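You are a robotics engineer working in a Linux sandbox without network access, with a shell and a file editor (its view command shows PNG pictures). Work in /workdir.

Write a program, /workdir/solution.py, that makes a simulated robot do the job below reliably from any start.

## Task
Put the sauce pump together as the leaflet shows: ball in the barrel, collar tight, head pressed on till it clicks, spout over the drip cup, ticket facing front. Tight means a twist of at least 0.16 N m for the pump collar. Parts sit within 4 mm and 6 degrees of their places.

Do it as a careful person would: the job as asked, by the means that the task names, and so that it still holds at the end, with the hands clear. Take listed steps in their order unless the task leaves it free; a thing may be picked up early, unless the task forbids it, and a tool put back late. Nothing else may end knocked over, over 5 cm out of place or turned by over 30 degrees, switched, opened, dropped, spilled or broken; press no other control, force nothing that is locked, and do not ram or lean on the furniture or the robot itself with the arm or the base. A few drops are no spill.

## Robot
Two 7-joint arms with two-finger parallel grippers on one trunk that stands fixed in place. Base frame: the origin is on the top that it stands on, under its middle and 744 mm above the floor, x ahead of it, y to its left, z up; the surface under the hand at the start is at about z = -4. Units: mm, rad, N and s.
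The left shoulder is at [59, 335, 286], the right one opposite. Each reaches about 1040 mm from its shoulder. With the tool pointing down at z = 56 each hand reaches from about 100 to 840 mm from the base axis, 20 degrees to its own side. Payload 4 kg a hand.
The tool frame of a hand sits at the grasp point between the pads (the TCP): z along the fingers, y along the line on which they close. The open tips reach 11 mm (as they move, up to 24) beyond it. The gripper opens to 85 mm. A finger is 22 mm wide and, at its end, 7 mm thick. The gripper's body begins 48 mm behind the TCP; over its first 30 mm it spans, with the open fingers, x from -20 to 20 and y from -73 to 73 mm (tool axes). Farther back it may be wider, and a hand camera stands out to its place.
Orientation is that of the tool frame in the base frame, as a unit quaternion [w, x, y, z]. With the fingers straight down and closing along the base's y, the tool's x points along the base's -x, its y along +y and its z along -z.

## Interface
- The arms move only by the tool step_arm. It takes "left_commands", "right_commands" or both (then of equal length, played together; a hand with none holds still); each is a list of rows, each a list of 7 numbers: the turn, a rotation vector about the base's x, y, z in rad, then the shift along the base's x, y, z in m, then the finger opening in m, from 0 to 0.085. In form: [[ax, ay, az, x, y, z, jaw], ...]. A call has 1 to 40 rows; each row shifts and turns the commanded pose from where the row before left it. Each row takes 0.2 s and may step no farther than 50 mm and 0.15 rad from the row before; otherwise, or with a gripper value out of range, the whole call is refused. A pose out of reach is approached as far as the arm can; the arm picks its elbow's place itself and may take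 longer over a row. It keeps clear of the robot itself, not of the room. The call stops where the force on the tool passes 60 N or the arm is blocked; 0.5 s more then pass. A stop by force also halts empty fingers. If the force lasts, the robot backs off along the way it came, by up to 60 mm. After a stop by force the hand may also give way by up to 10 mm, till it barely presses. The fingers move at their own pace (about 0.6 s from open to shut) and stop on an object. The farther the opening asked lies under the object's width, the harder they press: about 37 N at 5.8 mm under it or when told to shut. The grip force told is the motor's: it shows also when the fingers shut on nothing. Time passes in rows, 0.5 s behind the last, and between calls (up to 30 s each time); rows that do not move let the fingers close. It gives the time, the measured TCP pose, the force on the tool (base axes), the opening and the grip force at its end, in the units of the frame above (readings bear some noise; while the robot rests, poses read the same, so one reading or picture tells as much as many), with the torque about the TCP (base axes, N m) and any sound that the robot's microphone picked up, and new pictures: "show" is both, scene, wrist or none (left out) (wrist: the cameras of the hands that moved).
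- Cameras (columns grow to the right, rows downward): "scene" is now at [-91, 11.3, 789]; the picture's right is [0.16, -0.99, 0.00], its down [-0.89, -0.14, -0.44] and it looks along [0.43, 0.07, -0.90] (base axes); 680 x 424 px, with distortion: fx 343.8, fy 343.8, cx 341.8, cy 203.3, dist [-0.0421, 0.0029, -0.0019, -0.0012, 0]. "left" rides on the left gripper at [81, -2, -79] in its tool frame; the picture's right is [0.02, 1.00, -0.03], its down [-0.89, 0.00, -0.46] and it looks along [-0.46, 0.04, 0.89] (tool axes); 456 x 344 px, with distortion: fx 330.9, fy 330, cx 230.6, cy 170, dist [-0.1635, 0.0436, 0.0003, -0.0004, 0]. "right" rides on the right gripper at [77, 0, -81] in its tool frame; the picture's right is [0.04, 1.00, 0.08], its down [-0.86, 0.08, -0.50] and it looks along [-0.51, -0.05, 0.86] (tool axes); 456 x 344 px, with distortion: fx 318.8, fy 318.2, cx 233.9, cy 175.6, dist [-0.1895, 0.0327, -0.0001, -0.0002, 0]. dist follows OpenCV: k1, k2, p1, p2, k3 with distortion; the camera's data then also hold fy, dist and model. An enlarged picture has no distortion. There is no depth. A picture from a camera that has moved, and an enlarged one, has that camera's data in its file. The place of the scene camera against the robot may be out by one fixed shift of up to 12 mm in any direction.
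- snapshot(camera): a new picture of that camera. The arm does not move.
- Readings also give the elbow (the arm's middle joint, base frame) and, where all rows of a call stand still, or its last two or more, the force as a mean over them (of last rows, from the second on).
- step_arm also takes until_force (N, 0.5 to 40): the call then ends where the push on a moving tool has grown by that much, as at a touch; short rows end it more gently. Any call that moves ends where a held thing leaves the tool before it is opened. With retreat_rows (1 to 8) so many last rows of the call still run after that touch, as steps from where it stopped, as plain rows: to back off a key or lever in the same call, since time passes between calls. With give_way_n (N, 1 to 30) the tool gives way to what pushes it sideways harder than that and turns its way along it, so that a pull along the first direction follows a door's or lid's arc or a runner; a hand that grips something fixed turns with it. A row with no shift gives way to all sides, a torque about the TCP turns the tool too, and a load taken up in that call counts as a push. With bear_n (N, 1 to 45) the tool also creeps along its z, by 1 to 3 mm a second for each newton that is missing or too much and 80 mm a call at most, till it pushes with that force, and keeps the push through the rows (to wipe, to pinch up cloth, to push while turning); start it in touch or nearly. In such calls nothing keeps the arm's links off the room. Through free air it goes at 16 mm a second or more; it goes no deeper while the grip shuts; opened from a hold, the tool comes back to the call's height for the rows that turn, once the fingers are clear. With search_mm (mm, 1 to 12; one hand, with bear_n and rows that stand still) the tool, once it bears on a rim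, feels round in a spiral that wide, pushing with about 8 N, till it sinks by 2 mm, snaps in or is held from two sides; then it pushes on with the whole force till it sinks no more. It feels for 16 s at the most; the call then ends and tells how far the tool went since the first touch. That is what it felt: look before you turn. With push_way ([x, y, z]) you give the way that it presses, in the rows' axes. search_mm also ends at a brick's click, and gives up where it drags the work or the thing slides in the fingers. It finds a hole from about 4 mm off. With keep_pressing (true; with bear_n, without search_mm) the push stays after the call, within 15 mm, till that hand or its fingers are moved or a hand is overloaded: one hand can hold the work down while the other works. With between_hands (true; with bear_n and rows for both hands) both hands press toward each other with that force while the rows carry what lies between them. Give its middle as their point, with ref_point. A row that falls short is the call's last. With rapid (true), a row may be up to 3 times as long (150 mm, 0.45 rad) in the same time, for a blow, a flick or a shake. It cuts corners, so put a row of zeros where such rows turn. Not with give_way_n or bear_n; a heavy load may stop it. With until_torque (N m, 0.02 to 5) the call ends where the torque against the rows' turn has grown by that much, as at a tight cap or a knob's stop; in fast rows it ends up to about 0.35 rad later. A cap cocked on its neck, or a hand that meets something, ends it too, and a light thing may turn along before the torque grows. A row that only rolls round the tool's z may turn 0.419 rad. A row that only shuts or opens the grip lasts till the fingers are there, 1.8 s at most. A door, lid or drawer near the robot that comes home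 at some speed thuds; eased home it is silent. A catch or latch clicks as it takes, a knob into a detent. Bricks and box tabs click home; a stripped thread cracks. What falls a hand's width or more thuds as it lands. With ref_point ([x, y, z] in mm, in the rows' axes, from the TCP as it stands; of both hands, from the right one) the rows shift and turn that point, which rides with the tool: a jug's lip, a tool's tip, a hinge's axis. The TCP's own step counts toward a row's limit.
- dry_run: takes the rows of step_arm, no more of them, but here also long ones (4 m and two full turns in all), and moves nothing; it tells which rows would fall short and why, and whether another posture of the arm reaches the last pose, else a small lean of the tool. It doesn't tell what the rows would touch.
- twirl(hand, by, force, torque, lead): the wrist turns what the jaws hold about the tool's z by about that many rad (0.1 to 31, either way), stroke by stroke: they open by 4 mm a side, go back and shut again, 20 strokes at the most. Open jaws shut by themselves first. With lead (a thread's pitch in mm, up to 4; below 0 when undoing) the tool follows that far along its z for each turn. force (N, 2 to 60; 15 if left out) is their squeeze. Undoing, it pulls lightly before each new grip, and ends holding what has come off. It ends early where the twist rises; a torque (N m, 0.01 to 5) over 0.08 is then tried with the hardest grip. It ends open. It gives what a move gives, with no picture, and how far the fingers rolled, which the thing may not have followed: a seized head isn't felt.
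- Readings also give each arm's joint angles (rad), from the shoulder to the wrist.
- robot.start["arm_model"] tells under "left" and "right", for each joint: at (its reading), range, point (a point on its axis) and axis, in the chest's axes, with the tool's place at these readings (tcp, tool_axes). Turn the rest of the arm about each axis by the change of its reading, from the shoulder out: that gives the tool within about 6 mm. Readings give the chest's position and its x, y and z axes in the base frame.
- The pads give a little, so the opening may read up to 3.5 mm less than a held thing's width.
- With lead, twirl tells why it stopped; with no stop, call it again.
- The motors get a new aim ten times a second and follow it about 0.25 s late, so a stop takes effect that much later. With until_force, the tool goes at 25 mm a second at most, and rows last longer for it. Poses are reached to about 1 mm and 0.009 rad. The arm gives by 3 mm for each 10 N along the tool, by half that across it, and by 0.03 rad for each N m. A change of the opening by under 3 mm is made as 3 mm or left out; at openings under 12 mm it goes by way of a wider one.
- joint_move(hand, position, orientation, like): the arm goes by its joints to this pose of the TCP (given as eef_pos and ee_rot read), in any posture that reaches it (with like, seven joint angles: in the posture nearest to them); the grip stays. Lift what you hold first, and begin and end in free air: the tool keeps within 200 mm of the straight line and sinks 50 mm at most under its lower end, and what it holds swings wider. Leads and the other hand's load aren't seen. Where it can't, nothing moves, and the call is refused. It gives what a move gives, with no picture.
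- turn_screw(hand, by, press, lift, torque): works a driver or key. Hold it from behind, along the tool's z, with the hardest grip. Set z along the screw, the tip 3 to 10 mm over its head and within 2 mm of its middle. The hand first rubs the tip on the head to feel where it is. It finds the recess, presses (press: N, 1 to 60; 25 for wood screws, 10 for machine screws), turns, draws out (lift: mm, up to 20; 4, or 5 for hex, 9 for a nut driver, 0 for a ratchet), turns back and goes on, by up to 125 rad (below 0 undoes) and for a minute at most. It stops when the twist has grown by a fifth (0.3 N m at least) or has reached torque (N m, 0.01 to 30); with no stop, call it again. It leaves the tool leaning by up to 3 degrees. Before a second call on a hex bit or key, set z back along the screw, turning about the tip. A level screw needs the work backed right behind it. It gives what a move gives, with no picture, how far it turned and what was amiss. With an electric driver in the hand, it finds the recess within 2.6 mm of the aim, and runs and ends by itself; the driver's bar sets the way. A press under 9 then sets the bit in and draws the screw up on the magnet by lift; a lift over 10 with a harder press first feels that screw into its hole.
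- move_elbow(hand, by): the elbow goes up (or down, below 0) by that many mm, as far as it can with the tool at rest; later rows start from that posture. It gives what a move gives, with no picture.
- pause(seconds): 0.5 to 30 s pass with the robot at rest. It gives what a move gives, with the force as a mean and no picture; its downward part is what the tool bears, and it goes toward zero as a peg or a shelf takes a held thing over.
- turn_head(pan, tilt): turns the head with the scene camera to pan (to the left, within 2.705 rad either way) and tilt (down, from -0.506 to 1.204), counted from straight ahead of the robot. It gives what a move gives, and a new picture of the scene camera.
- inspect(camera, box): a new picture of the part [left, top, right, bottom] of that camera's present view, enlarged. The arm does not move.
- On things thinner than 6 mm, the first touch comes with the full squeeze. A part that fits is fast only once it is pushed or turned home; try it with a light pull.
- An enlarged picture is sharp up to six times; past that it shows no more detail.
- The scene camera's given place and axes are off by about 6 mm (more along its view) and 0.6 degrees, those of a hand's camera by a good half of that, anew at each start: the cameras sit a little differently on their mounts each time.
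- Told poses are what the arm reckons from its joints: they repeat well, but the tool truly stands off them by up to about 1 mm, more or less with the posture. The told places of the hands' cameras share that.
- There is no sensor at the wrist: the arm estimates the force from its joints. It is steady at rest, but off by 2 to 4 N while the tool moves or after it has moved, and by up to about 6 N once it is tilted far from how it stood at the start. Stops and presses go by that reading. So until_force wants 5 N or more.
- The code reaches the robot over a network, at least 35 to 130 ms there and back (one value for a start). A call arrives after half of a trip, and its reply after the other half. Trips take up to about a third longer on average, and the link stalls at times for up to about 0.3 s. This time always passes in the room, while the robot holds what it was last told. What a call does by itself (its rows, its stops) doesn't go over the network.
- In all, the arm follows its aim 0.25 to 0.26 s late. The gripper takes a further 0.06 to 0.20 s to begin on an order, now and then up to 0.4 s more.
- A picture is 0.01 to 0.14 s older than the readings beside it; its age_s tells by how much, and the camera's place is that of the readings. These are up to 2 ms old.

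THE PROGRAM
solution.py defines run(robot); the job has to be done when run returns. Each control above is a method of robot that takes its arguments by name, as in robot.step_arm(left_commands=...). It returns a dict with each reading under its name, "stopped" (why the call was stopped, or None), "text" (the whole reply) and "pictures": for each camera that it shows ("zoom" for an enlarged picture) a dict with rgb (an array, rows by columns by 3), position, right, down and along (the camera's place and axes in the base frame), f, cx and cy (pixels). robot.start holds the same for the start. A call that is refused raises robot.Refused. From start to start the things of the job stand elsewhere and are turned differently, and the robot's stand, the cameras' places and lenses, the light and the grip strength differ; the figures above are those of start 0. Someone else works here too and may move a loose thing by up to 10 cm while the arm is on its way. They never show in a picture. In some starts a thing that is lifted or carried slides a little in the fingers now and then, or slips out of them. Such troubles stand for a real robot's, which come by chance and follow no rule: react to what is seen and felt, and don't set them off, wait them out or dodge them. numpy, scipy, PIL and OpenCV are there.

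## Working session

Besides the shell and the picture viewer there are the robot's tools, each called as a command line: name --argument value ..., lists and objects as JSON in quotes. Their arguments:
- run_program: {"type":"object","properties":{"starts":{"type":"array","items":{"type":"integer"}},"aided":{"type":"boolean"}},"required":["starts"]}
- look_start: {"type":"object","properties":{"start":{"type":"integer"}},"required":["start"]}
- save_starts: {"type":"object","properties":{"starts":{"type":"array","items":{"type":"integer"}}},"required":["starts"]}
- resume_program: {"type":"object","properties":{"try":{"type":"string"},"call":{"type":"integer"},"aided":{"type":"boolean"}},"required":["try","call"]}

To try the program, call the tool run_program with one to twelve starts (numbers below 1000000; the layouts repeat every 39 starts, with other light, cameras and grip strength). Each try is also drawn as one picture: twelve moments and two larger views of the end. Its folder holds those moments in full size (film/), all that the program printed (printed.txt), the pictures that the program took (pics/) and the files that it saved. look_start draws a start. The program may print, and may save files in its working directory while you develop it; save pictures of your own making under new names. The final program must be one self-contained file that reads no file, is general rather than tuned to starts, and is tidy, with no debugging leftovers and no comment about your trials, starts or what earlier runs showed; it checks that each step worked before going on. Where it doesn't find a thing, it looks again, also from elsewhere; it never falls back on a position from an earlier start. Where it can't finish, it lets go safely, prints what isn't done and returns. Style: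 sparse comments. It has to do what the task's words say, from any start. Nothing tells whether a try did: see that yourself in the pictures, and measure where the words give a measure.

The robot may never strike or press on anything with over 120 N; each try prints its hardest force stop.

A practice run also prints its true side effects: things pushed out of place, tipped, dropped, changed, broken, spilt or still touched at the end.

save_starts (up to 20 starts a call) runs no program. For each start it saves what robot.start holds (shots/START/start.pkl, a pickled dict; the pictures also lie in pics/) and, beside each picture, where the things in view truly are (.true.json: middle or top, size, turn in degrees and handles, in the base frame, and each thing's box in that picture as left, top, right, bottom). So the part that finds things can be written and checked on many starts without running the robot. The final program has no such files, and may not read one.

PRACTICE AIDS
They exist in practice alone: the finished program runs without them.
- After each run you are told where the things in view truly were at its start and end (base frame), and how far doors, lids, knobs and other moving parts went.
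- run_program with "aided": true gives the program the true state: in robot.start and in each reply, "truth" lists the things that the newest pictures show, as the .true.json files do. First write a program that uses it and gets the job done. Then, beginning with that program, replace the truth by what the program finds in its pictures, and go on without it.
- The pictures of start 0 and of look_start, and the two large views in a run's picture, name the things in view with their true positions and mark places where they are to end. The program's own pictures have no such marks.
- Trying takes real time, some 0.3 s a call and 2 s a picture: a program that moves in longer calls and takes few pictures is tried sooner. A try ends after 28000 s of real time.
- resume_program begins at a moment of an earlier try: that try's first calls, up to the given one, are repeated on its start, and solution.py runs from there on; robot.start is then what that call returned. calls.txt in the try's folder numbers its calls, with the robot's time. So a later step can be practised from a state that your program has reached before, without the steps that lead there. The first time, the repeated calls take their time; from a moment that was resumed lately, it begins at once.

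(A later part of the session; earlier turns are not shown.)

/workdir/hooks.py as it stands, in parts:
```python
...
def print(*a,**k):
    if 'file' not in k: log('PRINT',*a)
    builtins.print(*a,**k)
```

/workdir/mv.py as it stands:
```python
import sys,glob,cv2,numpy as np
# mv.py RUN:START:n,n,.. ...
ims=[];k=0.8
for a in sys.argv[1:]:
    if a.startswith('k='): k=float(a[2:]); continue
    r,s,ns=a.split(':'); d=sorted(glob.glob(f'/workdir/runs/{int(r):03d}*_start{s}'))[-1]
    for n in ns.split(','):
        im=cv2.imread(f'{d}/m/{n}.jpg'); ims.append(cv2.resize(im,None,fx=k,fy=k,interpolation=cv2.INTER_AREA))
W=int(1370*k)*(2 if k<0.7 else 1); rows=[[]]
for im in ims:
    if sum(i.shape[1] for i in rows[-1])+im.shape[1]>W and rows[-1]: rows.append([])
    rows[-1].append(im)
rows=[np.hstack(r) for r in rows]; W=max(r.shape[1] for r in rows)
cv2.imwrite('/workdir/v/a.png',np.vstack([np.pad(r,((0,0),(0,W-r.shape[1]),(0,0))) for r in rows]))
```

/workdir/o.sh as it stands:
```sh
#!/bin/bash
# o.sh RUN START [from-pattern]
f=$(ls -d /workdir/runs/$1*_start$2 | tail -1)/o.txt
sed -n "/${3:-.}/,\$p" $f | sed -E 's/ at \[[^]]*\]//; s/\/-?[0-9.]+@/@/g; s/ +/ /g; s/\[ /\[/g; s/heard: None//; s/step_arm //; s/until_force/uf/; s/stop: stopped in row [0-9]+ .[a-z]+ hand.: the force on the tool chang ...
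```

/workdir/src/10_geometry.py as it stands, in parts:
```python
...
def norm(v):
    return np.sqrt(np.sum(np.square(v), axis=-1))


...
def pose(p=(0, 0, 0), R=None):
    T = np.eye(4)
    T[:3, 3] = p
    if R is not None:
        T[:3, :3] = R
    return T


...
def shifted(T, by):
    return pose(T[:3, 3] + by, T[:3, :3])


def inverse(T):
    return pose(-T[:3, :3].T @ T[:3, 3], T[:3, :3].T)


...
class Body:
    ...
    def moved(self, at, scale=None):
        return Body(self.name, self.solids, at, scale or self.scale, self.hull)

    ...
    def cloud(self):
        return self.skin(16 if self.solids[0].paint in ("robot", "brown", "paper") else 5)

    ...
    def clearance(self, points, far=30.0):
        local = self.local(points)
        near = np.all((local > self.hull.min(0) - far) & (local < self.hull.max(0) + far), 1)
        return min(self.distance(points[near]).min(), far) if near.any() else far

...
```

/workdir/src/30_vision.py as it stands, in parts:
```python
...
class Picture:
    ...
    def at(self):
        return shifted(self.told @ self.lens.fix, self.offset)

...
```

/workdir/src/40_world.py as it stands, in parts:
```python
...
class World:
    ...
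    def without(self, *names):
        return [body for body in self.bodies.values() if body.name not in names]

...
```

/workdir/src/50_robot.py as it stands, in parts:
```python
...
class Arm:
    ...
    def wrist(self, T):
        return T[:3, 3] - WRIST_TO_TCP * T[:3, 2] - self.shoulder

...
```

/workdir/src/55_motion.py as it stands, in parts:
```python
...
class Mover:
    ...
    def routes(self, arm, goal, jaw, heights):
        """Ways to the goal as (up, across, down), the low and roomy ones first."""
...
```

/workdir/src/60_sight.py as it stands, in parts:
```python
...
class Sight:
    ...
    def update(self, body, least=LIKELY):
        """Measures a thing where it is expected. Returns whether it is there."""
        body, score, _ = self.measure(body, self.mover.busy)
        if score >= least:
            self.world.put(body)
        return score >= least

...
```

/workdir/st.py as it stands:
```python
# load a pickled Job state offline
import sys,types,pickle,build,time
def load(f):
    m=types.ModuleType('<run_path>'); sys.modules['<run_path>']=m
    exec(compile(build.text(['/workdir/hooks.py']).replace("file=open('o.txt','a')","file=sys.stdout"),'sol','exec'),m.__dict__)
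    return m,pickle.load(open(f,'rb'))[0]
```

View /workdir/v/a.png

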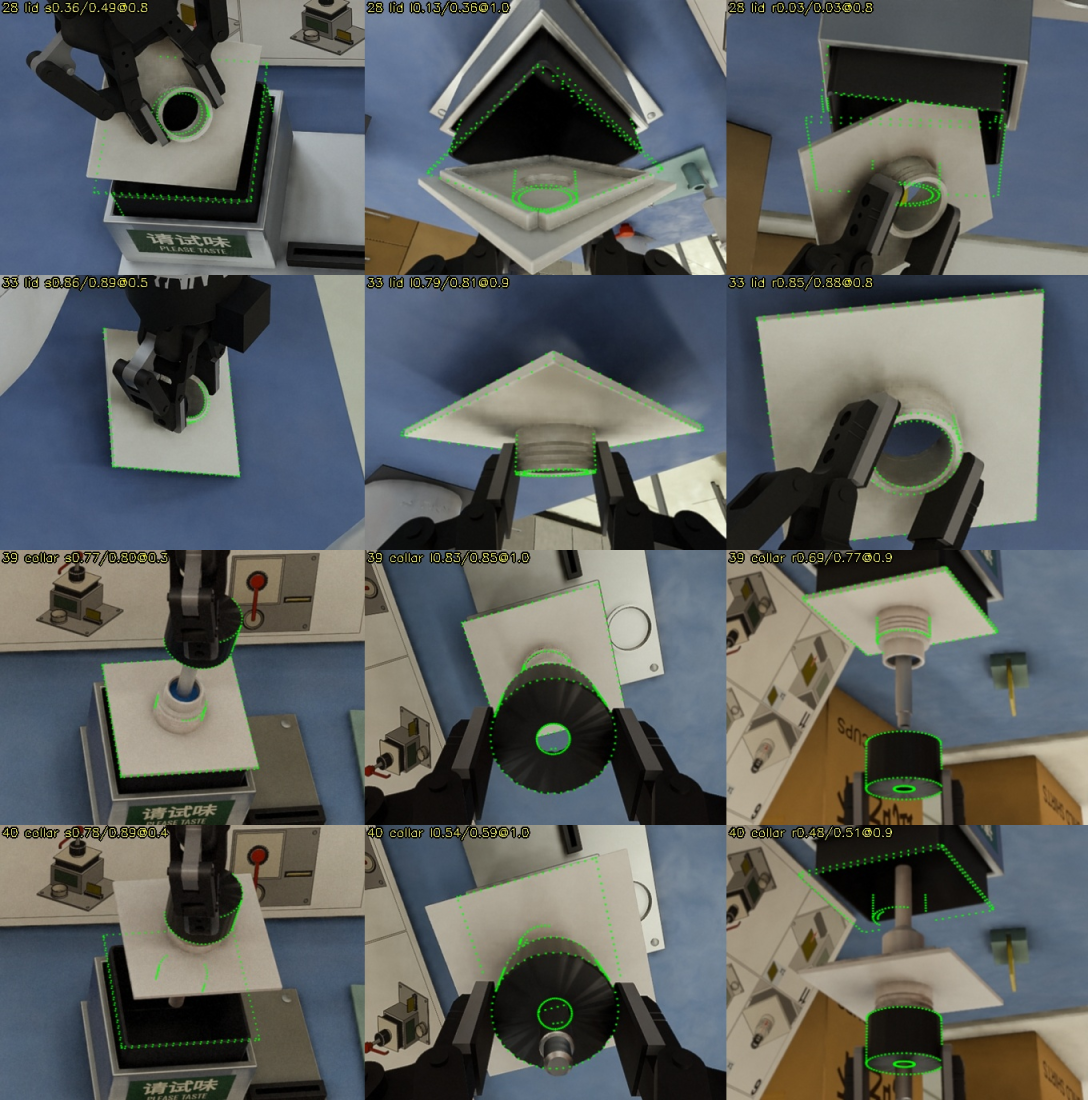

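```bash
cd /workdir && d=runs/028_start3; ls $d $d/film | head -50; awk '/^(199|2[0][0-5]) /{p=1} /^206 /{p=0} p' $d/texts.txt | grep -E "^[0-9]+ |left_(eef|force|open|ee_rot|torque)" | cut -c1-200; W=150 ./o.sh 028 3 | head -40
```

```text
runs/028_start3:
cal.pkl
calls.txt
film
film.png
m
o.txt
pics
printed.txt
solution.py
state_lid.pkl
state_pot.pkl
texts.txt

runs/028_start3/film:
00_0s.png
01_19s.png
02_29s.png
03_55s.png
04_73s.png
05_92s.png
06_103s.png
07_127s.png
08_146s.png
09_172s.png
10_194s.png
11_227s.png
199 inspect {'camera': 'right', 'box': [231.5807078941731, 256.5969102628164, 307.5807078941731, 313.93024359614975]} 
200 step_arm {} t: 170.4
left_eef_pos: [166.2, 413.6, 71.1]
left_ee_rot: [0.056, 0.941, 0.266, -0.2]
left_force: [1.6, 0.9, 0.3]
left_torque: [-0.17, 0.22, 0.08]
left_opening: 53.2
201 step_arm {'until_force': 8.0} t: 172.3
left_eef_pos: [166.0, 413.6, 37.1]
left_ee_rot: [0.056, 0.941, 0.266, -0.2]
left_force: [2.1, 0.2, 1.3]
left_torque: [-0.14, 0.34, 0.1]
left_opening: 53.2
202 step_arm {} t: 173.7
left_eef_pos: [166.0, 413.6, 37.0]
left_ee_rot: [0.056, 0.941, 0.266, -0.2]
left_force: [2.1, 0.2, 1.1]
left_torque: [-0.15, 0.33, 0.09]
left_opening: 38.0
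203 step_arm {} t: 175.1
left_eef_pos: [166.1, 413.6, 71.5]
left_ee_rot: [0.056, 0.941, 0.266, -0.2]
left_force: [-0.1, 0.2, -0.7]
left_torque: [-0.2, 0.08, 0.08]
left_opening: 38.0
204 dry_run {} every row is in reach
205 step_arm {} t: 182.4
left_eef_pos: [294.2, 168.8, 158.7]
left_ee_rot: [0.072, 0.913, 0.35, -0.195]
left_force: [1.5, -0.8, -0.2]
left_torque: [0.01, 0.18, 0.0]
left_opening: 38.4
[48 73s 73r] m1 stand 0.82 s0.85@1.0 l0.60@1.0 r0.70@1.0 l0.91@1.0 l0.93@0.9 l0.85@1.0 r0.91@1.0 r0.94@1.0 r0.81@1.0 tilt 0.2
[64 73s 91r] m2 board 0.64 s0.81@1.0 l0.53@1.0 r0.58@1.0 tilt 0.2 err [0.2 1.9 1. ]
[67 73s 95r] m3 pot 0.88 s0.83@1.0 l0.91@1.0 r0.90@0.9 tilt 0.1 err [0.1 2.4 1.1]
[70 73s 101r] m4 lid 0.85 s0.88@0.9 l0.87@1.0 r0.76@0.7 tilt 0.2 err [0.2 1.4 0.4]
[73 73s 106r] m5 barrel 0.75 s0.68@1.0 l0.81@0.9 r0.76@1.0 tilt 0.2 err [0.2 1.1 -0.3]
[76 73s 108r] m6 barrel 0.15 s0.43@1.0 l0.00@1.0 r0.01@1.0 tilt 2.1 err [-209.9 92.2 -3.9]
[79 73s 113r] m7 collar 0.65 s0.82@1.0 l0.24@1.0 r0.80@1.0 tilt 0.3 err [0.9 -0. 0.7]
[81 73s 115r] m8 collar 0.69 s0.71@0.3 r0.38@0.1 tilt 2.9 err [325.2 449.3 3.7]
[86 92s 121r] m9 collar 0.02 s0.73@0.2 l-0.01@0.9 r0.40@0.1 tilt 3.6 err [325.2 449. 4.6]
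[88 92s 129r] m10 head 0.85 s0.87@1.0 r0.84@0.7 tilt 0.1 err [0.3 5.1 0.6]
[90 92s 132r] m11 cup 0.76 s0.84@0.9 r0.70@1.0 tilt 0.4 err [-0.7 0.1 1. ]
[92 92s 133r] m12 cup 0.59 s0.56@0.8 r0.63@0.7 tilt 1.4 err [52.4 197.8 -9.5]
[94 92s 136r] ink right -0.52 1.0 0.0
[94 92s 136r] m13 ticket 0.43 l0.45@1.0 r0.40@1.0 tilt 1.1 err [-0.2 5.9 -4.2]
[98 101s 139r] ink right 0.45 1.0 0.0
[98 101s 139r] m14 ticket 0.71 l0.88@0.6 r0.55@1.0 tilt 0.7 err [-0.7 2.9 -3.1]
[100 101s 140r] m15 plunger 0.60 s0.62@1.0 r0.58@1.0 tilt 0.1 err [-0.3 0.2 1.4]
[102 101s 143r] m16 spring 0.62 s0.65@1.0 r0.59@1.0 tilt 0.3 err [-0.5 0.5 1.9]
[104 101s 145r] m17 ball 0.60 s0.74@1.0 r0.51@1.0 tilt 0.0 err [-1. 0.1 1. ]
[105 101s 146r] m18 ball 0.00 s0.00@0.3 tilt 0.0 err [-128.9 14.5 -6.6]
[107 101s 147r] m19 rest 0.48 l0.45@0.8 r0.59@0.7 tilt 0.5 err [0.7 0.1 1.1]
[107 101s 147r] STEP pot
[107 101s 147r] miss pot 212.1 -5.2 30.3
[117 101s 153r] plan pot 0.0r left cost 1.2 grip 0.0 tilt 0 roll 0.5
[123 110s 159r] m20 pot 0.88 s0.86@0.9 l0.88@0.9 r0.92@0.8 tilt 0.1 err [0.5 0.6 0.9]
[125 114s 162r] left {'uf': 8.0} pos [428.3, 302.6, 102.5] F [1.3, -0.6, 0.6] open 16.8 stop: 
[132 120s 172r] m21 pot 0.80 s0.87@0.6 l0.78@0.6 r0.75@0.9 tilt 0.9 err [0.3 -0.3 1.9]
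[134 127s 180r] left {'uf': 6} pos [289.9, 119.4, 108.5] F [1.0, -0.4, -1.4] open 2.9 TOUCH 
[139 129s 184r] m22 pot 0.83 s0.91@0.5 l0.84@0.7 r0.79@0.7 tilt 0.5 err [1.2 -0.3 0.2]
[139 129s 184r] miss pot 0.4 -0.2 0.5
[139 129s 184r] STEP lid
[139 129s 184r] miss lid 233.6 -98.2 10.2
[148 129s 191r] plan lid 0.1r right cost 3.8 grip 0.9 tilt 12 roll -0.0
[152 139s 197r] PRINT Trouble with the lid: there is no clear way for the right hand.
[152 139s 197r] miss lid 233.6 -98.2 10.2
[160 139s 202r] plan lid 0.2r left cost 4.6 grip 2.7 tilt 24 roll -0.1
[166 146s 210r] m23 lid 0.02 s0.00@0.7 l0.01@1.0 r0.08@0.7 tilt 0.4 err [56.8 -25.6 0.6]
[173 154s 217r] m24 lid 0.00 s0.00@0.9 l-0.03@1.0 r0.09@0.7 tilt 2.0 err [59.2 -24.6 -0.3]
[191 159s 232r] m25 lid 0.83 s0.91@0.3 l0.87@1.0 r0.77@1.0 tilt 0.2 err [-0.3 0.7 0.4]
[193 159s 233r] m26 lid 0.29 s0.33@0.7 r0.24@0.7 tilt 1.1 err [131.6 -325.7 -2.1]
```

```bash
cd /workdir && python3 - <<'EOF'
import cv2,numpy as np
d='runs/028_start3/film/'
ims=[cv2.imread(d+f) for f in ('09_172s.png','10_194s.png')]
print(ims[0].shape)
cv2.imwrite('v/a.png',np.hstack([cv2.resize(i,(760,int(760*i.shape[0]/i.shape[1])),interpolation=cv2.INTER_AREA) for i in ims]))
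EOF
awk '/^(148|149|15[0-2]) /{p=1} /^153 /{p=0} p' runs/028_start3/texts.txt | grep -E "^[0-9]+ |_(eef)" | cut -c1-300
```

```text
(400, 640, 3)
148 inspect {'camera': 'right', 'box': [178.20318045392236, 267.921377951575, 254.20318045392236, 325.25471128490835]} 
149 dry_run {} every row is in reach
150 step_arm {} t: 133.1
left_eef_pos: [290.7, 120.0, 349.9]
right_eef_pos: [230.1, -599.8, 349.9]
151 step_arm {} t: 134.5
left_eef_pos: [290.7, 120.0, 349.7]
right_eef_pos: [230.1, -599.8, 349.9]
152 step_arm {} t: 138.7
left_eef_pos: [230.1, 599.5, 349.9]
right_eef_pos: [230.3, -599.7, 349.8]
```

View /workdir/v/a.png

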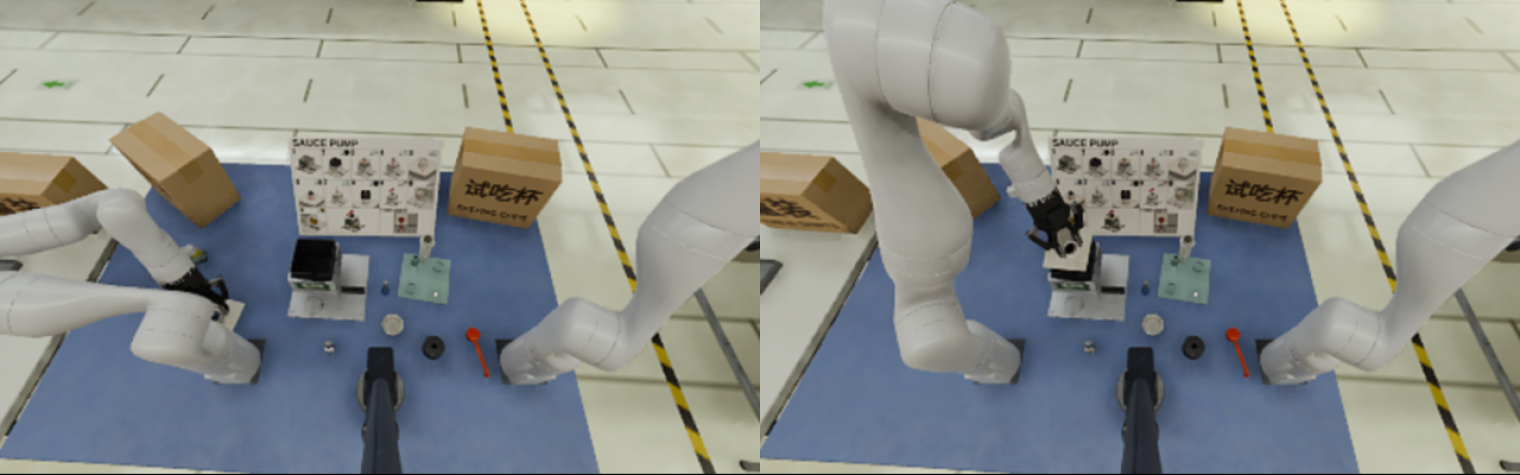

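```bash
cd /workdir && sed -n 203,207p runs/028_start3/calls.txt | cut -c1-900; cat src/20_models.py
```

```text
203 175.1 s step_arm
204 175.4 s dry_run
205 182.4 s step_arm
206 182.5 s inspect
207 182.6 s inspect
# ---------------------------------------------------------------- models, at nominal size

def both(half):
    return -half, half


def on(x, y, z=0.0):
    return pose((x, y, z))


def rod(start, end, radius):
    way = end - start
    return Round("robot", (-radius, norm(way) + radius), radius, at=pose(start, turn(swing(EZ, way))))


SHAPES = {
    "stand": [Block("steel", (-127, 62.8), (-136.3, 63.5), (0, 5)),
              Block("steel", both(58.25), both(58.25), (5, 80), wall=5.5, rims=(1,)),
              Round("steel", (5, 10), 25.5, 23, on(-95, 0)),
              Block("black", both(7.4), both(32.7), (5, 18.5), wall=(4.6, 5), at=on(-48.6, -100))],
    "pot": [Block("black", both(49.9), both(49.9), (0, 100.6), wall=3, corner=6),
            Block("black", both(47), both(47), (0, 3), rims=())],
    "lid": [Block("white", both(46), both(46), (0, 5.7), bore=15.6, rims=()),
            Block("white", both(54), both(54), (5.7, 8.8), bore=15.6),
            Round("white", (8.8, 27.8), 19.1, 15.6, rims=(1,))],
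    "barrel": [Round("white", (0, 48), 5.8, rims=(0,)),
               Round("white", (48, 55.8), (5.8, 15), rims=()),
               Round("white", (55.8, 113.6), 15, 11.9, rims=(0,), mouth=False),
               Round("white", (113.6, 116.5), 18.8, 11.9, mouth=False),
               Round("white", (116.5, 128.9), 15, 11.9, rims=(1,))],
    "ball": [Sphere("chrome", 6.65, on(0, 0, 6.65))],
    "spring": [Coil("wire", 10.4, 0.6, (0, 1, 7, 8), (0.8, 2.95, 31.8, 33.9))],
    "plunger": [Round("blue", (0, 12.6), 11.3),
                Round("mirror", (12.6, 56.6), 5.75),
                Round("mirror", (56.6, 65.4), 4.25, rims=(1,)),
                Round("chrome", (65.4, 66.7), (4.25, 3.15), rims=(1,), sides=False)],
    "collar": [Round("black", (0, 26), 25.2, 20, rims=(0,)),
               Round("black", (26, 30.3), 25.2, 6.7, rims=(1,))],
    "head": [Round("red", (0, 9.75), 10.9, rims=(0,)),
             Round("red", (9.75, 23.6), 16.25),
             Round("red", (23.6, 26), (15, 10), rims=(), sides=False),
             Round("red", (16, 95), 4.2, at=pose((0, 0, 17.1), turn(EY * -1.591)), rims=()),
             Sphere("red", 4.2, on(-94.3, 0, 15.2)),
             Round("red", (1, 15), 4.2, at=on(-94.3, 0), rims=())],
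    "cup": [Round("white", (0, 3), (21.05, 21.45), rims=(0,)),
            Round("white", (3, 9.5), (21.45, 22.3), (18.7, 19.5), rims=()),
            Round("white", (9.5, 24.6), (22.3, 26.05), (19.5, 23.3), rims=(1,))],
    "ticket": [Block("yellow", both(1.8), both(26.1), (0, 44.2))],
    "rest": [Block("green", (2.7, 19.1), both(33.6), (0, 14.7)),
             Block("green", (-19.1, -2.7), both(33.6), (0, 14.7)),
             Block("green", both(2.7), both(33.6), (0, 5), rims=())],
    "board": [Block("green", both(67), both(67), (0, 5)),
              Round("green", (5, 43.8), 10.3, 6.3, on(38.7, 33.8), rims=(1,)),
              Round("green", (5, 13), 16.1, 12.2, on(38.7, -33.8), rims=(1,)),
              Round("green", (5, 13), 15.7, 11.8, on(-38.7, 33.8), rims=(1,)),
              Round("green", (5, 7.3), 9.2, 5.5, on(-38.7, -33.8), rims=(1,), sides=False)],
}

# How a thing is found: a paint that shows in a spot of some radius round an anchor point, the search span and
# step, its turn symmetry (0 is round) and the turns from upright into the other ways that it can lie.
Looks = namedtuple("Looks", "paint anchor radius span step symmetry lying")
LOOKS = {
    "stand": Looks("steel", (-25, -25, 30), 70, 50, 3.5, 1, []),
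    "board": Looks("green", (0, 0, 5), 50, 25, 2.5, 1, []),
    "rest": Looks("green", (0, 0, 10), 20, 16, 1.7, 2, []),
    "pot": Looks("black", (0, 0, 50), 45, 25, 2.5, 4, [EY * PI / 2]),
    "lid": Looks("white", (0, 0, 10), 40, 30, 2.5, 4, [EY * PI]),
    "barrel": Looks("white", (0, 0, 90), 12, 24, 1.7, 0, [EY * 1.51]),
    "ball": Looks("chrome", (0, 0, 6.65), 4, 12, 0.9, 0, []),
    "spring": Looks("wire", (0, 0, 17), 9, 14, 1.3, 0, [EY * PI / 2]),
    "plunger": Looks("blue", (0, 0, 7), 8, 14, 1.3, 0, [EY * 1.69]),
    "collar": Looks("black", (0, 0, 15), 20, 20, 1.7, 0, [EY * PI, EY * PI / 2]),
    "head": Looks("red", (0, 0, 17), 13, 10, 2.0, 1, [EX * PI, EX * PI / 2, EX * -PI / 2]),
    "cup": Looks("white", (0, 0, 12), 20, 24, 1.7, 0, [EY * PI, EY * 1.37]),
    "ticket": Looks("yellow", (0, 0, 25), 8, 18, 1.3, 2, [EY * PI / 2]),
}

MAST = Body("mast", [Round("robot", (0, 60), 62),
                     Round("robot", (60, 130), 30),
                     Block("robot", (-115, 60), both(26), (128, 152)),
                     rod(np.array([-22, 0, 160]), np.array([-150, 0, 620]), 22)])
ARM_BASE = [Block("robot", both(49), both(49), (-10, 6)), Round("robot", (6, 340), 49)]
LEAFLET_FOOT = [Block("paper", (-52, 100), both(205), (0, 25))]
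UPPER_ARM, FOREARM, WRIST_TO_TCP = 421.0, 314.0, 309.5
REACH = 256, 720


def leaflet_shape(stretch):
    return [Block("paper", (0, 2), both(210), (0, 323 * stretch), at=pose((-70, 0, 2), turn(EY * 0.61)))]


def carton_shape(stretch):
    return [Block("brown", both(75), both(120), (0, 200 * stretch))]


def fingertip(jaw):
    """How far the fingertips reach beyond the TCP at an opening."""
    return np.sqrt(57.3 ** 2 - (jaw / 2 - 5.6) ** 2) - 33.25


def pad_model(name, jaw, at):
    """The light strips on the finger pads' near sides, and the pads' far edges."""
    length, solids = fingertip(jaw) - np.array([37.44, 5]), []
    for side in (1, -1):
        solids += [Block("robot", (10.99, 11), side * (jaw / 2 + np.array([1.57, 6.61])), length, rims=(0,)),
                   Block("robot", (-11, -10.99), side * (jaw / 2 + np.array([0, 0.01])), length, rims=(0,))]
    return Body(name, solids, at)


@lru_cache
def hand_model(name, jaw):
    """The room taken by the gripper with its camera and wrist, in the tool frame."""
    tip, half, span = fingertip(jaw), jaw / 2, 62 + 12 * jaw / 85
    finger = [(11, 0, 6.6, tip - 37.5, tip),
              (7, 2, 13.5, tip - 40, tip - 6),
              (14, 2, 22, tip - 46, tip - 38.5),
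              (14, 2, 31, -48, tip - 44),
              (19.5, 1, 14, -48, tip - 41),
              (14, 2, (31 + span - half) / 2, -48, tip - 51),
              (14, 2, span - half, -48, -42)]
    solids = [Block("robot", both(x), (side * (half + inner), side * (half + outer)), z)
              for x, inner, outer, *z in finger for side in (1, -1)]
    solids += [Block("robot", both(20), both(span), (-95, -48)),
               Block("robot", both(33), both(43), (-98, -62)),
               Round("robot", (-135, -98), 39),
               Round("robot", (-360, -135), 47),
               Block("robot", (-56, -30), both(25), (-124, -82)),
               Block("robot", (30, 100), both(24), (-125, -76)),
               Block("robot", (37, 80), both(46), (-177, -135))]
    return Body(name, solids)
```

```bash
cd /workdir && cat src/30_vision.py | sed -n 60,361p
```

```text
                  for g in (gx * gx, gx * gy, gy * gy))
    return np.dstack([xx - yy, 2 * xy]) / (xx + yy + floor ** 2 / max(blur, 1))[..., None]


def doubled(normals):
    return np.c_[normals[:, 0] ** 2 - normals[:, 1] ** 2, 2 * normals[:, 0] * normals[:, 1]]


def ramp(values, zero, one):
    return np.clip((values - zero) / (one - zero), 0, 1)


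def speckle(light, density):
    """How much the brightness changes each mm, in the direction where it changes least."""
    gy, gx = np.gradient(cv2.GaussianBlur(light, (0, 0), max(0.7 * density - 0.5, 0.1)) * np.float32(density))
    xx, xy, yy = (cv2.GaussianBlur(g, (0, 0), 1.5 * density) for g in (gx * gx, gx * gy, gy * gy))
    return np.sqrt(np.abs((xx + yy) / 2 - np.hypot((xx - yy) / 2, xy)))


def paint_rules(image, density, casts):
    """For each paint, a function that maps how well each pixel matches it.

    Colours are taken relative to the blue table and to the grey things in the same picture.
    """
    red, green, blue = cv2.split(np.log(cv2.GaussianBlur(image, (0, 0), 0.8) + 8))
    warm, tint, light = red - blue, green - (red + blue) / 2, (red + green + blue) / 3

    def typical(values, where, otherwise):
        values = values[::4, ::4][where[::4, ::4]]
        return float(np.median(values)) if len(values) > 50 else otherwise

    table = warm < -0.2
    light -= typical(light, table, light.mean())
    grey = (np.abs(warm - 0.07) < 0.15) & (np.abs(tint) < 0.09) & (light > 0)
    casts.append((typical(warm, grey, 0.05), typical(tint, grey, 0.0)))
    usual, leeway = np.median(casts, 0), np.array([0.04, 0.01])
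    cast = np.clip(casts[-1], usual - leeway, usual + leeway)
    warm -= cast[0]
    tint -= cast[1]
    blueness = typical(warm, table, -0.45)
    cool, slope = warm / blueness, tint / np.maximum(warm, 0.1)
    return {
        "table": lambda: ramp(cool, 0.5, 0.7) * ramp(cool, 2.0, 1.6) * ramp(light, -1.1, -0.7),
        "white": lambda: ramp(np.abs(cool), 0.5, 0.25) * ramp(tint, 0.08, 0.04) * ramp(light, -0.6, -0.15),
        "paper": lambda: ramp(np.abs(cool), 0.4, 0.2),
        "steel": lambda: ramp(np.abs(cool - 0.1), 0.55, 0.3) * ramp(tint, 0.08, 0.04) * ramp(light, -1.2, -0.7),
        "black": lambda: ramp(light, -0.15, -0.6) * ramp(warm, 0.4, 0.2),
        "blue": lambda: ramp(warm - max(blueness, -0.7), -0.1, -0.3),
        "green": lambda: ramp(np.abs(cool - 0.45), 0.42, 0.25) * ramp(tint, 0.03, 0.07),
        "brown": lambda: ramp(warm, 0.2, 0.4) * ramp(np.abs(slope - 0.12), 0.22, 0.15),
        "yellow": lambda: ramp(warm, 0.15, 0.35) * ramp(slope, 0.22, 0.3),
        "red": lambda: ramp(warm, 0.25, 0.5) * ramp(slope - 0.08 * warm, -0.05, -0.12),
        "mirror": lambda: np.full_like(light, 0.7),
        "chrome": lambda: ramp(cool, 1.1, 0.7) * ramp(speckle(light, density), 0.02, 0.07),
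        "wire": lambda: ramp(np.abs(cool), 1.0, 0.6) * ramp(speckle(light, density), 0.015, 0.045) * ramp(light, -1, -0.6),
    }


class Picture:
    """An enlarged, distortion-free picture and the bodies known to be in the way."""

    def __init__(self, data, lens, robot=(), subjects=None, focus=None):
        self.image = data["rgb"].astype(np.float32)
        self.size = np.array(self.image.shape[1::-1])
        self.f, self.centre = data["f"], np.array([data["cx"], data["cy"]]) - 0.5
        self.told, self.lens = told_pose(data), lens
        self.offset, self.slack = np.zeros(3), 1.0
        self.robot, self.screens = list(robot), list(robot)
        self.subjects, self._maps = subjects, {}
        self.focus = self.on_level(self.size / 2, 0) if focus is None else focus

    @property
    def at(self):
        return shifted(self.told @ self.lens.fix, self.offset)

    @property
    def eye(self):
        return self.at[:3, 3]

    def project(self, points):
        local = apply(inverse(self.at), points)
        return local[..., :2] / np.maximum(local[..., 2:], 1.0) * self.f + self.centre

    def rays(self, pixels):
        flat = (np.asarray(pixels) - self.centre) / self.f
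        return unit(np.concatenate([flat, np.ones_like(flat[..., :1])], -1)) @ self.at[:3, :3].T

    def on_level(self, pixels, z):
        ways = self.rays(pixels)
        return self.eye + ways * (z - self.eye[2]) / np.minimum(ways[..., 2:], -0.05)

    def inside(self, pixels, border=3):
        return np.all((pixels > border) & (pixels < self.size - 1 - border), -1)

    def density(self, point):
        """Pixels per mm at a point."""
        return self.f / max(apply(inverse(self.at), point)[2], 1.0)

    def field(self, blur):
        blur = 2 ** (round(2 * np.log2(max(blur, 0.7))) / 2)
        if blur not in self._maps:
            self._maps[blur] = edge_field(self.image, blur)
        return self._maps[blur]

    @cached_property
    def rules(self):
        return paint_rules(self.image, self.density(self.focus), self.lens.casts)

    def paint(self, name):
        if name not in self._maps:
            self._maps[name] = self.rules[name]()
        return self._maps[name]

    def shows(self, body):
        return self.subjects is None or body.name in self.subjects

    def others(self, body):
        return [b for b in self.screens if b.name != body.name]

    def outline(self, body, berth=0.0):
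        """Visible edge points of a body, berth mm clear of what stands before it, with pixels and normals."""
        points, ways = body.edges(self.eye)
        pixels = self.project(points)
        along = self.project(points + 0.1 * ways) - pixels
        keep = self.inside(pixels) & (norm(along) > 0.02 * self.density(points.mean(0)))
        keep[keep] = in_sight(points[keep], self.eye, [body] + self.others(body))
        aside = berth * unit(np.cross(ways, points - self.eye))
        for beside in (points + aside, points - aside) if berth else ():
            keep[keep] = in_sight(beside[keep], self.eye, self.others(body), 8)
        return points[keep], pixels[keep], unit(along[keep])[:, ::-1] * (1, -1)

    def patches(self, body):
        """Pixels at which a body should show, and its paints there."""
        corners = self.project(body.corners)
        low, high = np.maximum(corners.min(0), 0), np.minimum(corners.max(0), self.size - 1)
        pixels = low + np.stack(np.meshgrid(*[np.linspace(0.02, 0.98, 22)] * 2), -1).reshape(-1, 2) * (high - low)
        ways = self.rays(pixels)
        hits = body.hits(self.eye, ways)
        keep = self.inside(pixels, 0) & (hits.min(0) < ray_lengths(self.others(body), self.eye, ways))
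        return pixels[keep], np.array([s.paint for s in body.solids])[hits.argmin(0)[keep]]

    def best_shift(self, body, span, blur, coloured=False):
        """The picture shift within span mm that matches the body best, and its score."""
        points, pixels, normals = self.outline(body)
        if len(points) < 12:
            return np.zeros(2), 0.0
        density, skip = self.density(points.mean(0)), len(points) // 150 + 1
        step = max(blur * density, 1.0)
        run = steps(span * density, step)
        shifts = np.stack(np.meshgrid(run, run), -1).reshape(-1, 2)
        found = sample(self.field(0.7 * step), pixels[::skip, None] + shifts)
        scores = np.einsum("psk,pk->s", found, doubled(normals[::skip])) / len(found)
        if coloured:
            pixels, paints = self.patches(body)
            matches = [sample(self.paint(paint), pixels[paints == paint][::2, None] + shifts)
                       for paint in self.rules if paint in paints]
            scores *= np.vstack(matches).mean(0) if matches else 0
        return shifts[scores.argmax()], scores.max()

    def blank(self, image, body, grow=0):
        """Zeroes the pixels of an image that a body covers."""
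        for solid in body.solids:
            points = body.point(apply(solid.at, solid.skin(40)))
            points = points[apply(inverse(self.at), points)[:, 2] > 40]
            if len(points):
                hull = cv2.convexHull(self.project(points).astype(np.int32))
                cv2.fillConvexPoly(image, hull, 0)
                cv2.polylines(image, [hull], True, 0, 1 + 2 * grow)

    def share_seen(self, body):
        points = body.edges(self.eye)[0]
        return len(self.outline(body)[0]) / max(in_sight(points, self.eye, [body]).sum(), 1)

    def score(self, body, blur=0.6, coloured=False):
        return self.best_shift(body, 0, blur, coloured)[1]

    def edge_offsets(self, pixels, normals, width):
        """Distance along each normal to the likeliest edge within about width pixels."""
        half = int(np.ceil(2 * width)) + 4
        run = np.arange(-half, half + 1)
        along = normals[:, ::-1] * (1, -1)
        spots = (pixels[:, None, None] + run[:, None, None] * normals[:, None, None]
                 + np.array([-2.0, -1, 0, 1, 2])[:, None] * along[:, None, None])
        profile = sample(self.image, spots).mean(2)
        slope = 2 * (profile[:, 3:-1] - profile[:, 1:-3]) + profile[:, 4:] - profile[:, :-4]
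        slope = norm(slope) / (8 * np.sqrt(3))
        before, peak, after, run = slope[:, :-2], slope[:, 1:-1], slope[:, 2:], run[3:-3]
        strength = peak ** 2 / (peak ** 2 + 2.5 ** 2)
        merit = strength * peak ** 0.3 * np.exp(-0.5 * (run / width) ** 2)
        merit *= (peak >= before) & (peak > after)
        best = np.arange(len(pixels)), merit.argmax(1)
        curve = np.maximum(2 * peak[best] - before[best] - after[best], 1e-6)
        offsets = run[best[1]] + np.clip(0.5 * (after[best] - before[best]) / curve, -0.5, 0.5)
        return offsets, strength[best] * (merit[best] > 0)

    def leverage(self, points, pixels, normals):
        """Pixels moved along the normals for each mm that the points move."""
        depth = apply(inverse(self.at), points)[:, 2:]
        sideways = np.sum((pixels - self.centre) * normals, 1, keepdims=True)
        return np.c_[self.f * normals, -sideways] / depth @ self.at[:3, :3].T


def steps(half, step):
    return np.arange(-int(half / step), int(half / step) + 1) * step


def weights_of(pictures, body):
    weights = np.array([picture.share_seen(body) ** 2 * min(picture.density(body.middle), 4) for picture in pictures])
    return weights / max(weights.sum(), 1e-6)


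def best_place(pictures, body, frame, spans, twist, step=1.25):
    """Tries shifts along a frame's axes and turns about one of them, for the best outline in all pictures."""
    lever = norm(np.cross(apply(inverse(frame), body.corners), unit(twist))).max()
    turns = steps(norm(twist), 1.5 * step / max(lever, 1))
    shifts = np.array(list(itertools.product(*(steps(span, step) for span in spans)))) @ frame[:3, :3].T
    bodies = [body.moved(frame @ pose(R=turn(unit(twist) * angle)) @ inverse(frame) @ body.at) for angle in turns]
    scores = -0.2 * np.abs(turns)[:, None] - 0.005 * norm(shifts)
    for picture, weight in zip(pictures, weights_of(pictures, body)):
        field = picture.field(0.6 * step * picture.density(body.middle))
        for row, turned in zip(scores, bodies) if weight > 0.02 else ():
            points, _, normals = (values[::len(values) // 90 + 1] for values in picture.outline(turned))
            if len(points) >= 12:
                found = sample(field, picture.project(points[:, None] + shifts))
                row += weight * np.einsum("psk,pk->s", found, doubled(normals)) / len(points)
    row, column = np.unravel_index(scores.argmax(), scores.shape)
    return body.moved(shifted(bodies[row].at, shifts[column]))


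class Estimate:
    """A body being fitted. Shift and twist tell how far it may be off along and about the frame's axes."""

    def __init__(self, body, shift, twist, size=0.004, frame=None):
        self.prior = self.body = body
        self.frame = pose(body.origin) if frame is None else frame
        self.spread = np.r_[np.ones(3) * shift, np.ones(3) * twist, size] + 1e-5

    def set(self, values):
        change = self.frame @ pose(values[:3], turn(values[3:6])) @ inverse(self.frame)
        grown = self.prior.resized(self.prior.scale * (1 + values[6]), self.frame[:3, 3])
        self.body = grown.moved(change @ grown.at)

    def columns(self, points, leverage):
        axes, pivot = self.frame[:3, :3], apply(self.body.at @ inverse(self.prior.at), self.frame[:3, 3])
        growth = np.sum(leverage * (points - pivot), 1)
        return np.c_[leverage @ axes, np.cross(points - pivot, leverage) @ axes, growth]


def fit(pictures, estimates, span=4.0, width=1.5, finest=0.3, lenses=()):
    """Moves the estimates, and corrects the given lenses, till outlines lie on the pictures' edges.

    Outlines are first shifted as a whole by up to span mm; single edges are sought within width mm.
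    """
    spreads = ([e.spread for e in estimates] + [np.repeat([6, 0.01], 3)] * len(lenses)
               + [np.full(3, p.slack) for p in pictures])
    ends = np.cumsum([len(spread) for spread in spreads])
    slots = {id(thing): slice(end - len(spread), end)
             for thing, spread, end in zip([*estimates, *lenses, *pictures], spreads, ends)}
    stiffness, values = np.concatenate(spreads) ** -2.0, np.zeros(ends[-1])
    for lens in lenses:
        values[slots[id(lens)]] = np.r_[lens.fix[:3, 3], rotvec_of(lens.fix[:3, :3])]
    for picture in pictures:
        values[slots[id(picture)]] = picture.offset
    for span, width in zip((span, span / 3, 0, 0, 0, 0), np.geomspace(width, finest, 6)):
        rows, offsets, weights = [np.zeros((0, len(values)))], [[]], [[]]
        fitted = [e.body for e in estimates]
        for picture in pictures:
            picture.screens = [b for b in picture.screens if b.name not in [f.name for f in fitted]] + fitted
        for picture, estimate in itertools.product(pictures, estimates):
            points, pixels, normals = picture.outline(estimate.body, 1.5 * width) if picture.shows(estimate.body) else [()] * 3
            if len(points) < 12:
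                continue
            density = picture.density(points.mean(0))
            loose = span and estimate.spread[:3].max() > 1 or span and lenses
            shift, score = picture.best_shift(estimate.body, span, width / 2) if loose else (np.zeros(2), 1)
            offset, strength = picture.edge_offsets(pixels + shift, normals, max(width * density, 1.0))
            leverage, row = picture.leverage(points, pixels, normals), np.zeros((len(points), len(values)))
            row[:, slots[id(estimate)]] = estimate.columns(points, leverage)
            row[:, slots[id(picture)]] = -leverage
            if picture.lens in lenses:
                moment, axes = np.cross(points - picture.eye, leverage), picture.at[:3, :3]
                row[:, slots[id(picture.lens)]] = -np.c_[leverage @ axes, moment @ axes]
            noise = np.hypot(0.4, 0.15 * density)
            rows.append(row / noise)
            offsets.append((offset + normals @ shift) / noise)
            weights.append(strength * min(1, 60 / len(points)) * np.clip(3 * score - 0.5, 0, 1))
        rows, offsets, weights = np.vstack(rows), np.concatenate(offsets), np.concatenate(weights)
        step = np.zeros(len(values))
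        for softness in np.array((20, 8, 3, 1.5, 1) if span else (1.5, 1, 1)) * 3.5 * width:
            trust = weights / (1 + ((offsets - rows @ step) / softness) ** 2)
            step = np.linalg.solve(rows.T @ (rows * trust[:, None]) + np.diag(stiffness),
                                   rows.T @ (trust * offsets) - stiffness * values)
        values += step
        for estimate in estimates:
            estimate.set(values[slots[id(estimate)]])
        for lens in lenses:
            lens.fix = pose(values[slots[id(lens)]][:3], turn(values[slots[id(lens)]][3:]))
        for picture in pictures:
            picture.offset = values[slots[id(picture)]].copy()
    return [e.body for e in estimates]
```

```bash
cd /workdir && cat > t16.py <<'EOF'
from st import *
import builtins,numpy as np
P=builtins.print
m,j=load('runs/028_start3/state_lid.pkl')
pics,bodies,readings=pickle.load(open('runs/028_start3/m/27.pkl','rb'))
arm=j.rig.arms[0]; j.rig.readings.update(readings)
lid=j.world.bodies.pop('lid').moved(bodies[0][1])
arm.aim=arm.at; T=m.shifted(arm.at,m.EZ*(37-arm.at[2,3]))
arm.load=lid.moved(m.inverse(T)@lid.at); j.rig.readings['left_opening']=38; arm.jaw=33
j.rig.arms[1].aim=j.rig.arms[1].at
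r2=pickle.load(open('runs/028_start3/m/28.pkl','rb'))[2]
goal=m.pose(r2['left_eef_pos'],m.Rotation.from_quat(np.roll(r2['left_ee_rot'],-1)).as_matrix())
heights=max(arm.aim[2,3],goal[2,3])+np.array([0,15,40,70,110,150,200,260,330])
up,across,down=next(j.mover.routes(arm,goal,33,heights))
for T in [arm.aim]+up+across+down:
    b=arm.load.moved(T@arm.load.at)
    P(T[:3,3].round(),round(np.linalg.norm(arm.wrist(T))),min((round(b.clearance(o.cloud),1),o.name) for o in j.rig.bodies(arm)+j.world.without()), round(np.linalg.norm(b.cloud[:,:2]-(60,330),axis=1).min()))
P(readings['left_joint angles'],r2['left_joint angles'])
EOF
python3 t16.py
```

```text
[166. 414.  71.] 269 (np.float64(12.8), 'left base') 58
[166. 414. 100.] 278 (np.float64(12.5), 'left base') 58
[166. 414. 129.] 289 (np.float64(12.5), 'left base') 58
[166. 414. 158.] 303 (np.float64(12.9), 'left base') 58
[166. 414. 187.] 319 (np.float64(13.8), 'left base') 58
[166. 414. 216.] 336 (np.float64(13.2), 'left base') 58
[166. 414. 245.] 355 (np.float64(12.6), 'left base') 58
[166. 414. 274.] 376 (np.float64(12.5), 'left base') 58
[166. 414. 303.] 397 (np.float64(12.6), 'left base') 58
[166. 414. 332.] 419 (np.float64(13.2), 'left base') 58
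[166. 414. 361.] 443 (np.float64(13.9), 'left base') 58
[166. 414. 390.] 466 (np.float64(22.8), 'left base') 58
[166. 414. 419.] 491 (30.0, 'ball') 58
[191. 393. 419.] 496 (30.0, 'ball') 68
[214. 369. 419.] 501 (30.0, 'ball') 89
[235. 342. 419.] 507 (30.0, 'ball') 115
[253. 312. 419.] 512 (30.0, 'ball') 138
[269. 279. 419.] 518 (30.0, 'ball') 158
[281. 244. 419.] 524 (30.0, 'ball') 173
[289. 207. 419.] 530 (30.0, 'ball') 191
[294. 169. 419.] 536 (30.0, 'ball') 211
[294. 169. 390.] 514 (30.0, 'ball') 211
[294. 169. 361.] 492 (30.0, 'ball') 211
[294. 169. 332.] 472 (30.0, 'ball') 211
[294. 169. 303.] 452 (30.0, 'ball') 211
[294. 169. 274.] 433 (30.0, 'ball') 211
[294. 169. 245.] 416 (30.0, 'ball') 211
[294. 169. 216.] 400 (30.0, 'ball') 211
[294. 169. 188.] 385 (30.0, 'ball') 211
[294. 169. 159.] 372 (np.float64(17.6), 'pot') 211
[1.623, -1.274, 1.546, 2.475, 0.941, 1.408, -1.407] [1.004, 0.483, 1.052, 2.142, -0.71, 1.236, -0.255]
```

```bash
cd /workdir && W=170 ./o.sh 028 6 | grep -E "ball|spring|PRINT|STEP" | head -40; echo; W=190 ./o.sh 028 7 "STEP collar" | head -50; grep -n "def clearance" -A12 src/10_geometry.py
```

```text
[101 102s 143r] m15 spring 0.70 s0.70@1.0 tilt 0.6 err [0.3 -0.3 -3.4]
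[105 106s 147r] m16 spring 0.74 s0.77@1.0 l0.71@0.7 tilt 1.2 err [-1. 0.4 1.5]
[106 106s 148r] m17 ball 0.69 s0.69@0.3 tilt 0.0 err [-42. 80. -5.1]
[112 122s 161r] m18 ball 0.59 s-0.06@0.3 r0.64@1.0 tilt 0.0 err [-48.9 79.2 -5.1]
[114 122s 163r] m19 ball 0.31 s0.55@0.3 l0.00@0.3 tilt 0.0 err [178.7 239.3 -2.7]
[116 122s 164r] m20 ball 0.55 l0.36@1.0 r0.66@1.0 tilt 0.0 err [-0.6 -0.7 -0.5]
[118 122s 165r] STEP pot
[152 161s 212r] STEP lid
[183 182s 242r] STEP barrel
[218 210s 285r] STEP ball
[218 210s 285r] miss ball 268.1 -76.5 0.0
[224 210s 295r] PRINT Trouble with the ball: there is no way to grip the ball.
[224 210s 295r] miss ball 268.1 -76.5 0.0
[230 210s 310r] PRINT Trouble with the ball: there is no way to grip the ball.
[230 210s 310r] miss ball 268.1 -76.5 0.0
[236 210s 325r] PRINT Trouble with the ball: there is no way to grip the ball.
[236 210s 325r] miss ball 268.1 -76.5 0.0
[242 210s 339r] PRINT Trouble with the ball: there is no way to grip the ball.
[242 210s 339r] miss ball 268.1 -76.5 0.0
[248 210s 354r] PRINT Trouble with the ball: there is no way to grip the ball.
[248 210s 354r] miss ball 268.1 -76.5 0.0
[254 210s 369r] PRINT Trouble with the ball: there is no way to grip the ball.
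[254 210s 369r] PRINT Stopped because the ball could not be put in its place. Not done: ball, spring, plunger, collar, head, cup, ticket.

[325 309s 427r] STEP collar
[325 309s 427r] miss collar 283.4 -123.3 0.6
[328 309s 430r] plan collar 0.5r left cost 3.4 grip 0.9 tilt 12 roll 0.9
[334 317s 437r] m43 collar 0.00 s0.00@0.6 l0.00@1.0 r0.00@0.9 tilt 1.5 err [10.3 62.5 -0. ]
[341 326s 444r] m44 collar -0.00 s0.00@1.0 l0.00@1.0 r-0.00@1.0 tilt 0.7 err [13.7 66.3 -0.2]
[360 336s 462r] m45 collar 0.79 s0.81@1.0 l0.78@1.0 r0.76@1.0 tilt 0.6 err [-0.3 0.1 -0.5]
[360 336s 463r] plan collar 0.7r left cost 4.2 grip 0.9 tilt 12 roll 0.8
[367 353s 474r] m46 collar 0.69 s0.75@0.7 l0.66@1.0 r0.70@1.0 tilt 0.4 err [1. 0. -0.1]
[369 357s 476r] left {'uf': 8.0} pos [115.7, -59.9, 31.2] F [1.3, 0.5, -1.0] open 65.9 stop: 
[376 365s 488r] m47 collar 0.70 s0.71@0.7 l0.72@1.0 r0.61@0.7 tilt 1.4 err [0.6 0.3 0.5]
[380 367s 492r] m48 collar 0.69 s0.69@0.7 l0.72@1.0 r0.60@0.7 tilt 0.4 err [0.3 0.1 0.4]
[382 373s 502r] left {'uf': 6} pos [348.2, 184.9, 164.6] F [-0.2, -0.1, 1.7] open 51.5 TOUCH 
[387 376s 513r] m49 collar 0.47 s0.45@0.7 l0.47@1.0 r0.54@0.7 tilt 0.6 err [-0.2 0.6 -0.4]
[389 382s 530r] left {'uf': 6} pos [346.8, 183.4, 164.7] F [0.3, 0.1, -0.6] open 51.5 TOUCH 
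[390 400s 603r] left {'bear_n': 10, 'search_mm': 3, 'push_way': [0, 0, -1]} pos [345.4, 182.2, 163.5] F [2.6, 1.0, 4.2] open 50.8 stop: 
[391 401s 606r] left {'uf': 6} pos [344.7, 182.0, 163.4] F [1.2, -0.4, -2.5] open 50.8 TOUCH 
[397 405s 612r] m50 collar 0.61 s0.61@0.7 l0.62@0.8 r0.59@0.9 tilt 0.2 err [-0. -0.2 -0.4]
[397 405s 612r] miss collar 3.2 10.3 0.2
[402 411s 616r] left {'uf': 8.0} pos [343.4, 184.8, 162.6] F [1.3, -0.4, -0.1] open 65.2 stop: 
[403 476s 756r] twirl left {'hand': 'left', 'by': 20, 'force': 25, 'torque': 0.4, 'lead': 4} pos [346.0, 185.5, 152.6] F [0.7, 0.0, -0.3] open 64.1 stop: 
[407 477s 760r] m51 lid 0.82 s0.94@0.5 l0.79@0.5 r0.73@0.6 tilt 0.1 err [-0.2 0.6 0. ]
[410 477s 762r] m52 collar 0.64 s0.62@0.6 l0.69@0.7 r0.60@0.9 tilt 0.3 err [-0.3 0.8 -0.1]
[410 477s 762r] miss collar 0.2 -0.3 0.3
[415 494s 773r] left {'uf': 8.0} pos [346.4, 185.5, 151.9] F [1.4, 0.5, -0.1] open 67.3 stop: 
[416 506s 799r] twirl left {'hand': 'left', 'by': 20, 'force': 25, 'torque': 0.4, 'lead': 4} pos [344.7, 187.9, 151.6] F [-0.4, -0.1, -0.7] open 64.4 stop: the twist at the wrist rose to the
[420 507s 802r] m53 lid 0.89 s0.94@0.5 l0.81@0.4 r0.91@0.5 tilt 0.3 err [-0.8 0.7 2.3]
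[423 507s 804r] m54 collar 0.55 s0.64@0.8 l0.48@0.7 r0.55@0.9 tilt 0.1 err [-0.3 1. 0.3]
[423 507s 805r] miss collar 0.5 -2.3 0.1
[423 507s 805r] STEP head
[423 507s 805r] miss head 423.0 -192.1 0.8
[425 507s 806r] plan head 0.0r left cost 1.0 grip 0.0 tilt 0 roll 1.2
[432 517s 814r] m55 head 0.82 s0.86@0.8 l0.85@1.0 r0.75@0.9 tilt 0.4 err [-0.1 0.7 -0.9]
[434 521s 816r] left {'uf': 8.0} pos [276.8, -226.1, 22.6] F [0.8, 1.5, -0.6] open 47.5 stop: 
[441 530s 829r] m56 head 0.74 s0.79@0.8 l0.76@0.8 r0.63@0.8 tilt 0.4 err [-0.6 0.6 -0.2]
[443 534s 838r] left {'uf': 36} pos [347.9, 186.7, 212.7] F [-0.5, 2.3, 27.6] open 33.5 stop: 
[447 535s 844r] m57 head 0.69 s0.73@0.8 l0.71@0.7 r0.62@0.8 tilt 8.9 err [-0.9 0.5 -4. ]
[453 541s 854r] m58 head 0.81 s0.82@1.0 l0.89@1.0 r0.68@1.0 tilt 7.6 err [-0.4 0.5 -5.9]
[453 541s 854r] miss head 5.6 1.1 7.6
[455 541s 855r] plan head 0.0r left cost 0.2 grip 0.0 tilt 8 roll 0.4
[461 545s 859r] m59 head 0.82 s0.83@1.0 l0.87@1.0 r0.71@1.0 tilt 7.3 err [-0.5 0.5 -5.2]
[463 549s 863r] left {'uf': 8.0} pos [350.3, 186.3, 216.5] F [1.2, 0.3, -0.2] open 47.9 stop: 
[469 554s 876r] m60 head 0.74 s0.80@0.8 l0.76@0.8 r0.61@0.8 tilt 0.5 err [-0.7 -0.4 -2. ]
[473 556s 884r] m61 head 0.72 s0.76@0.8 l0.77@0.8 r0.59@0.8 tilt 0.6 err [-0.6 -0.3 -1.7]
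[477 559s 892r] m62 head 0.71 s0.72@0.8 l0.76@0.8 r0.59@0.8 tilt 0.7 err [-1. -0.3 -2.2]
[481 561s 899r] m63 head 0.72 s0.76@0.8 l0.75@0.8 r0.63@0.8 tilt 0.3 err [-0.7 0.8 -1.7]
[483 566s 909r] left {'uf': 36} pos [355.8, 187.9, 218.6] F [-0.4, -1.0, 23.9] open 33.5 stop: heard: snap
[487 567s 915r] m64 head 0.72 s0.75@0.8 l0.74@0.8 r0.66@0.8 tilt 3.5 err [-0.2 0.6 0.2]
[493 573s 926r] m65 head 0.80 s0.81@1.0 l0.86@1.0 r0.69@1.0 tilt 0.9 err [-0.2 0.4 -1.3]
[493 573s 926r] miss head 9.6 -0.5 1.0
[495 573s 928r] plan head 0.0r left cost 0.2 grip 0.0 tilt 1 roll 0.4
354:    def clearance(self, points, far=30.0):
355-        local = self.local(points)
356-        near = np.all((local > self.hull.min(0) - far) & (local < self.hull.max(0) + far), 1)
357-        return min(self.distance(points[near]).min(), far) if near.any() else far
358-
359-    def skin(self, gap):
360-        return self.point(np.vstack([apply(s.at, s.skin(gap)) for s in self.solids]))
361-
362-
363-def ray_lengths(bodies, eye, ways):
364-    lengths = np.full(len(ways), np.inf)
365-    for body in bodies:
366-        toward = body.middle - eye
```

```bash
cd /workdir && python3 mv.py 28:6:17,18 28:7:53,54,57,58 k=0.75
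```

```text
(no output)
```

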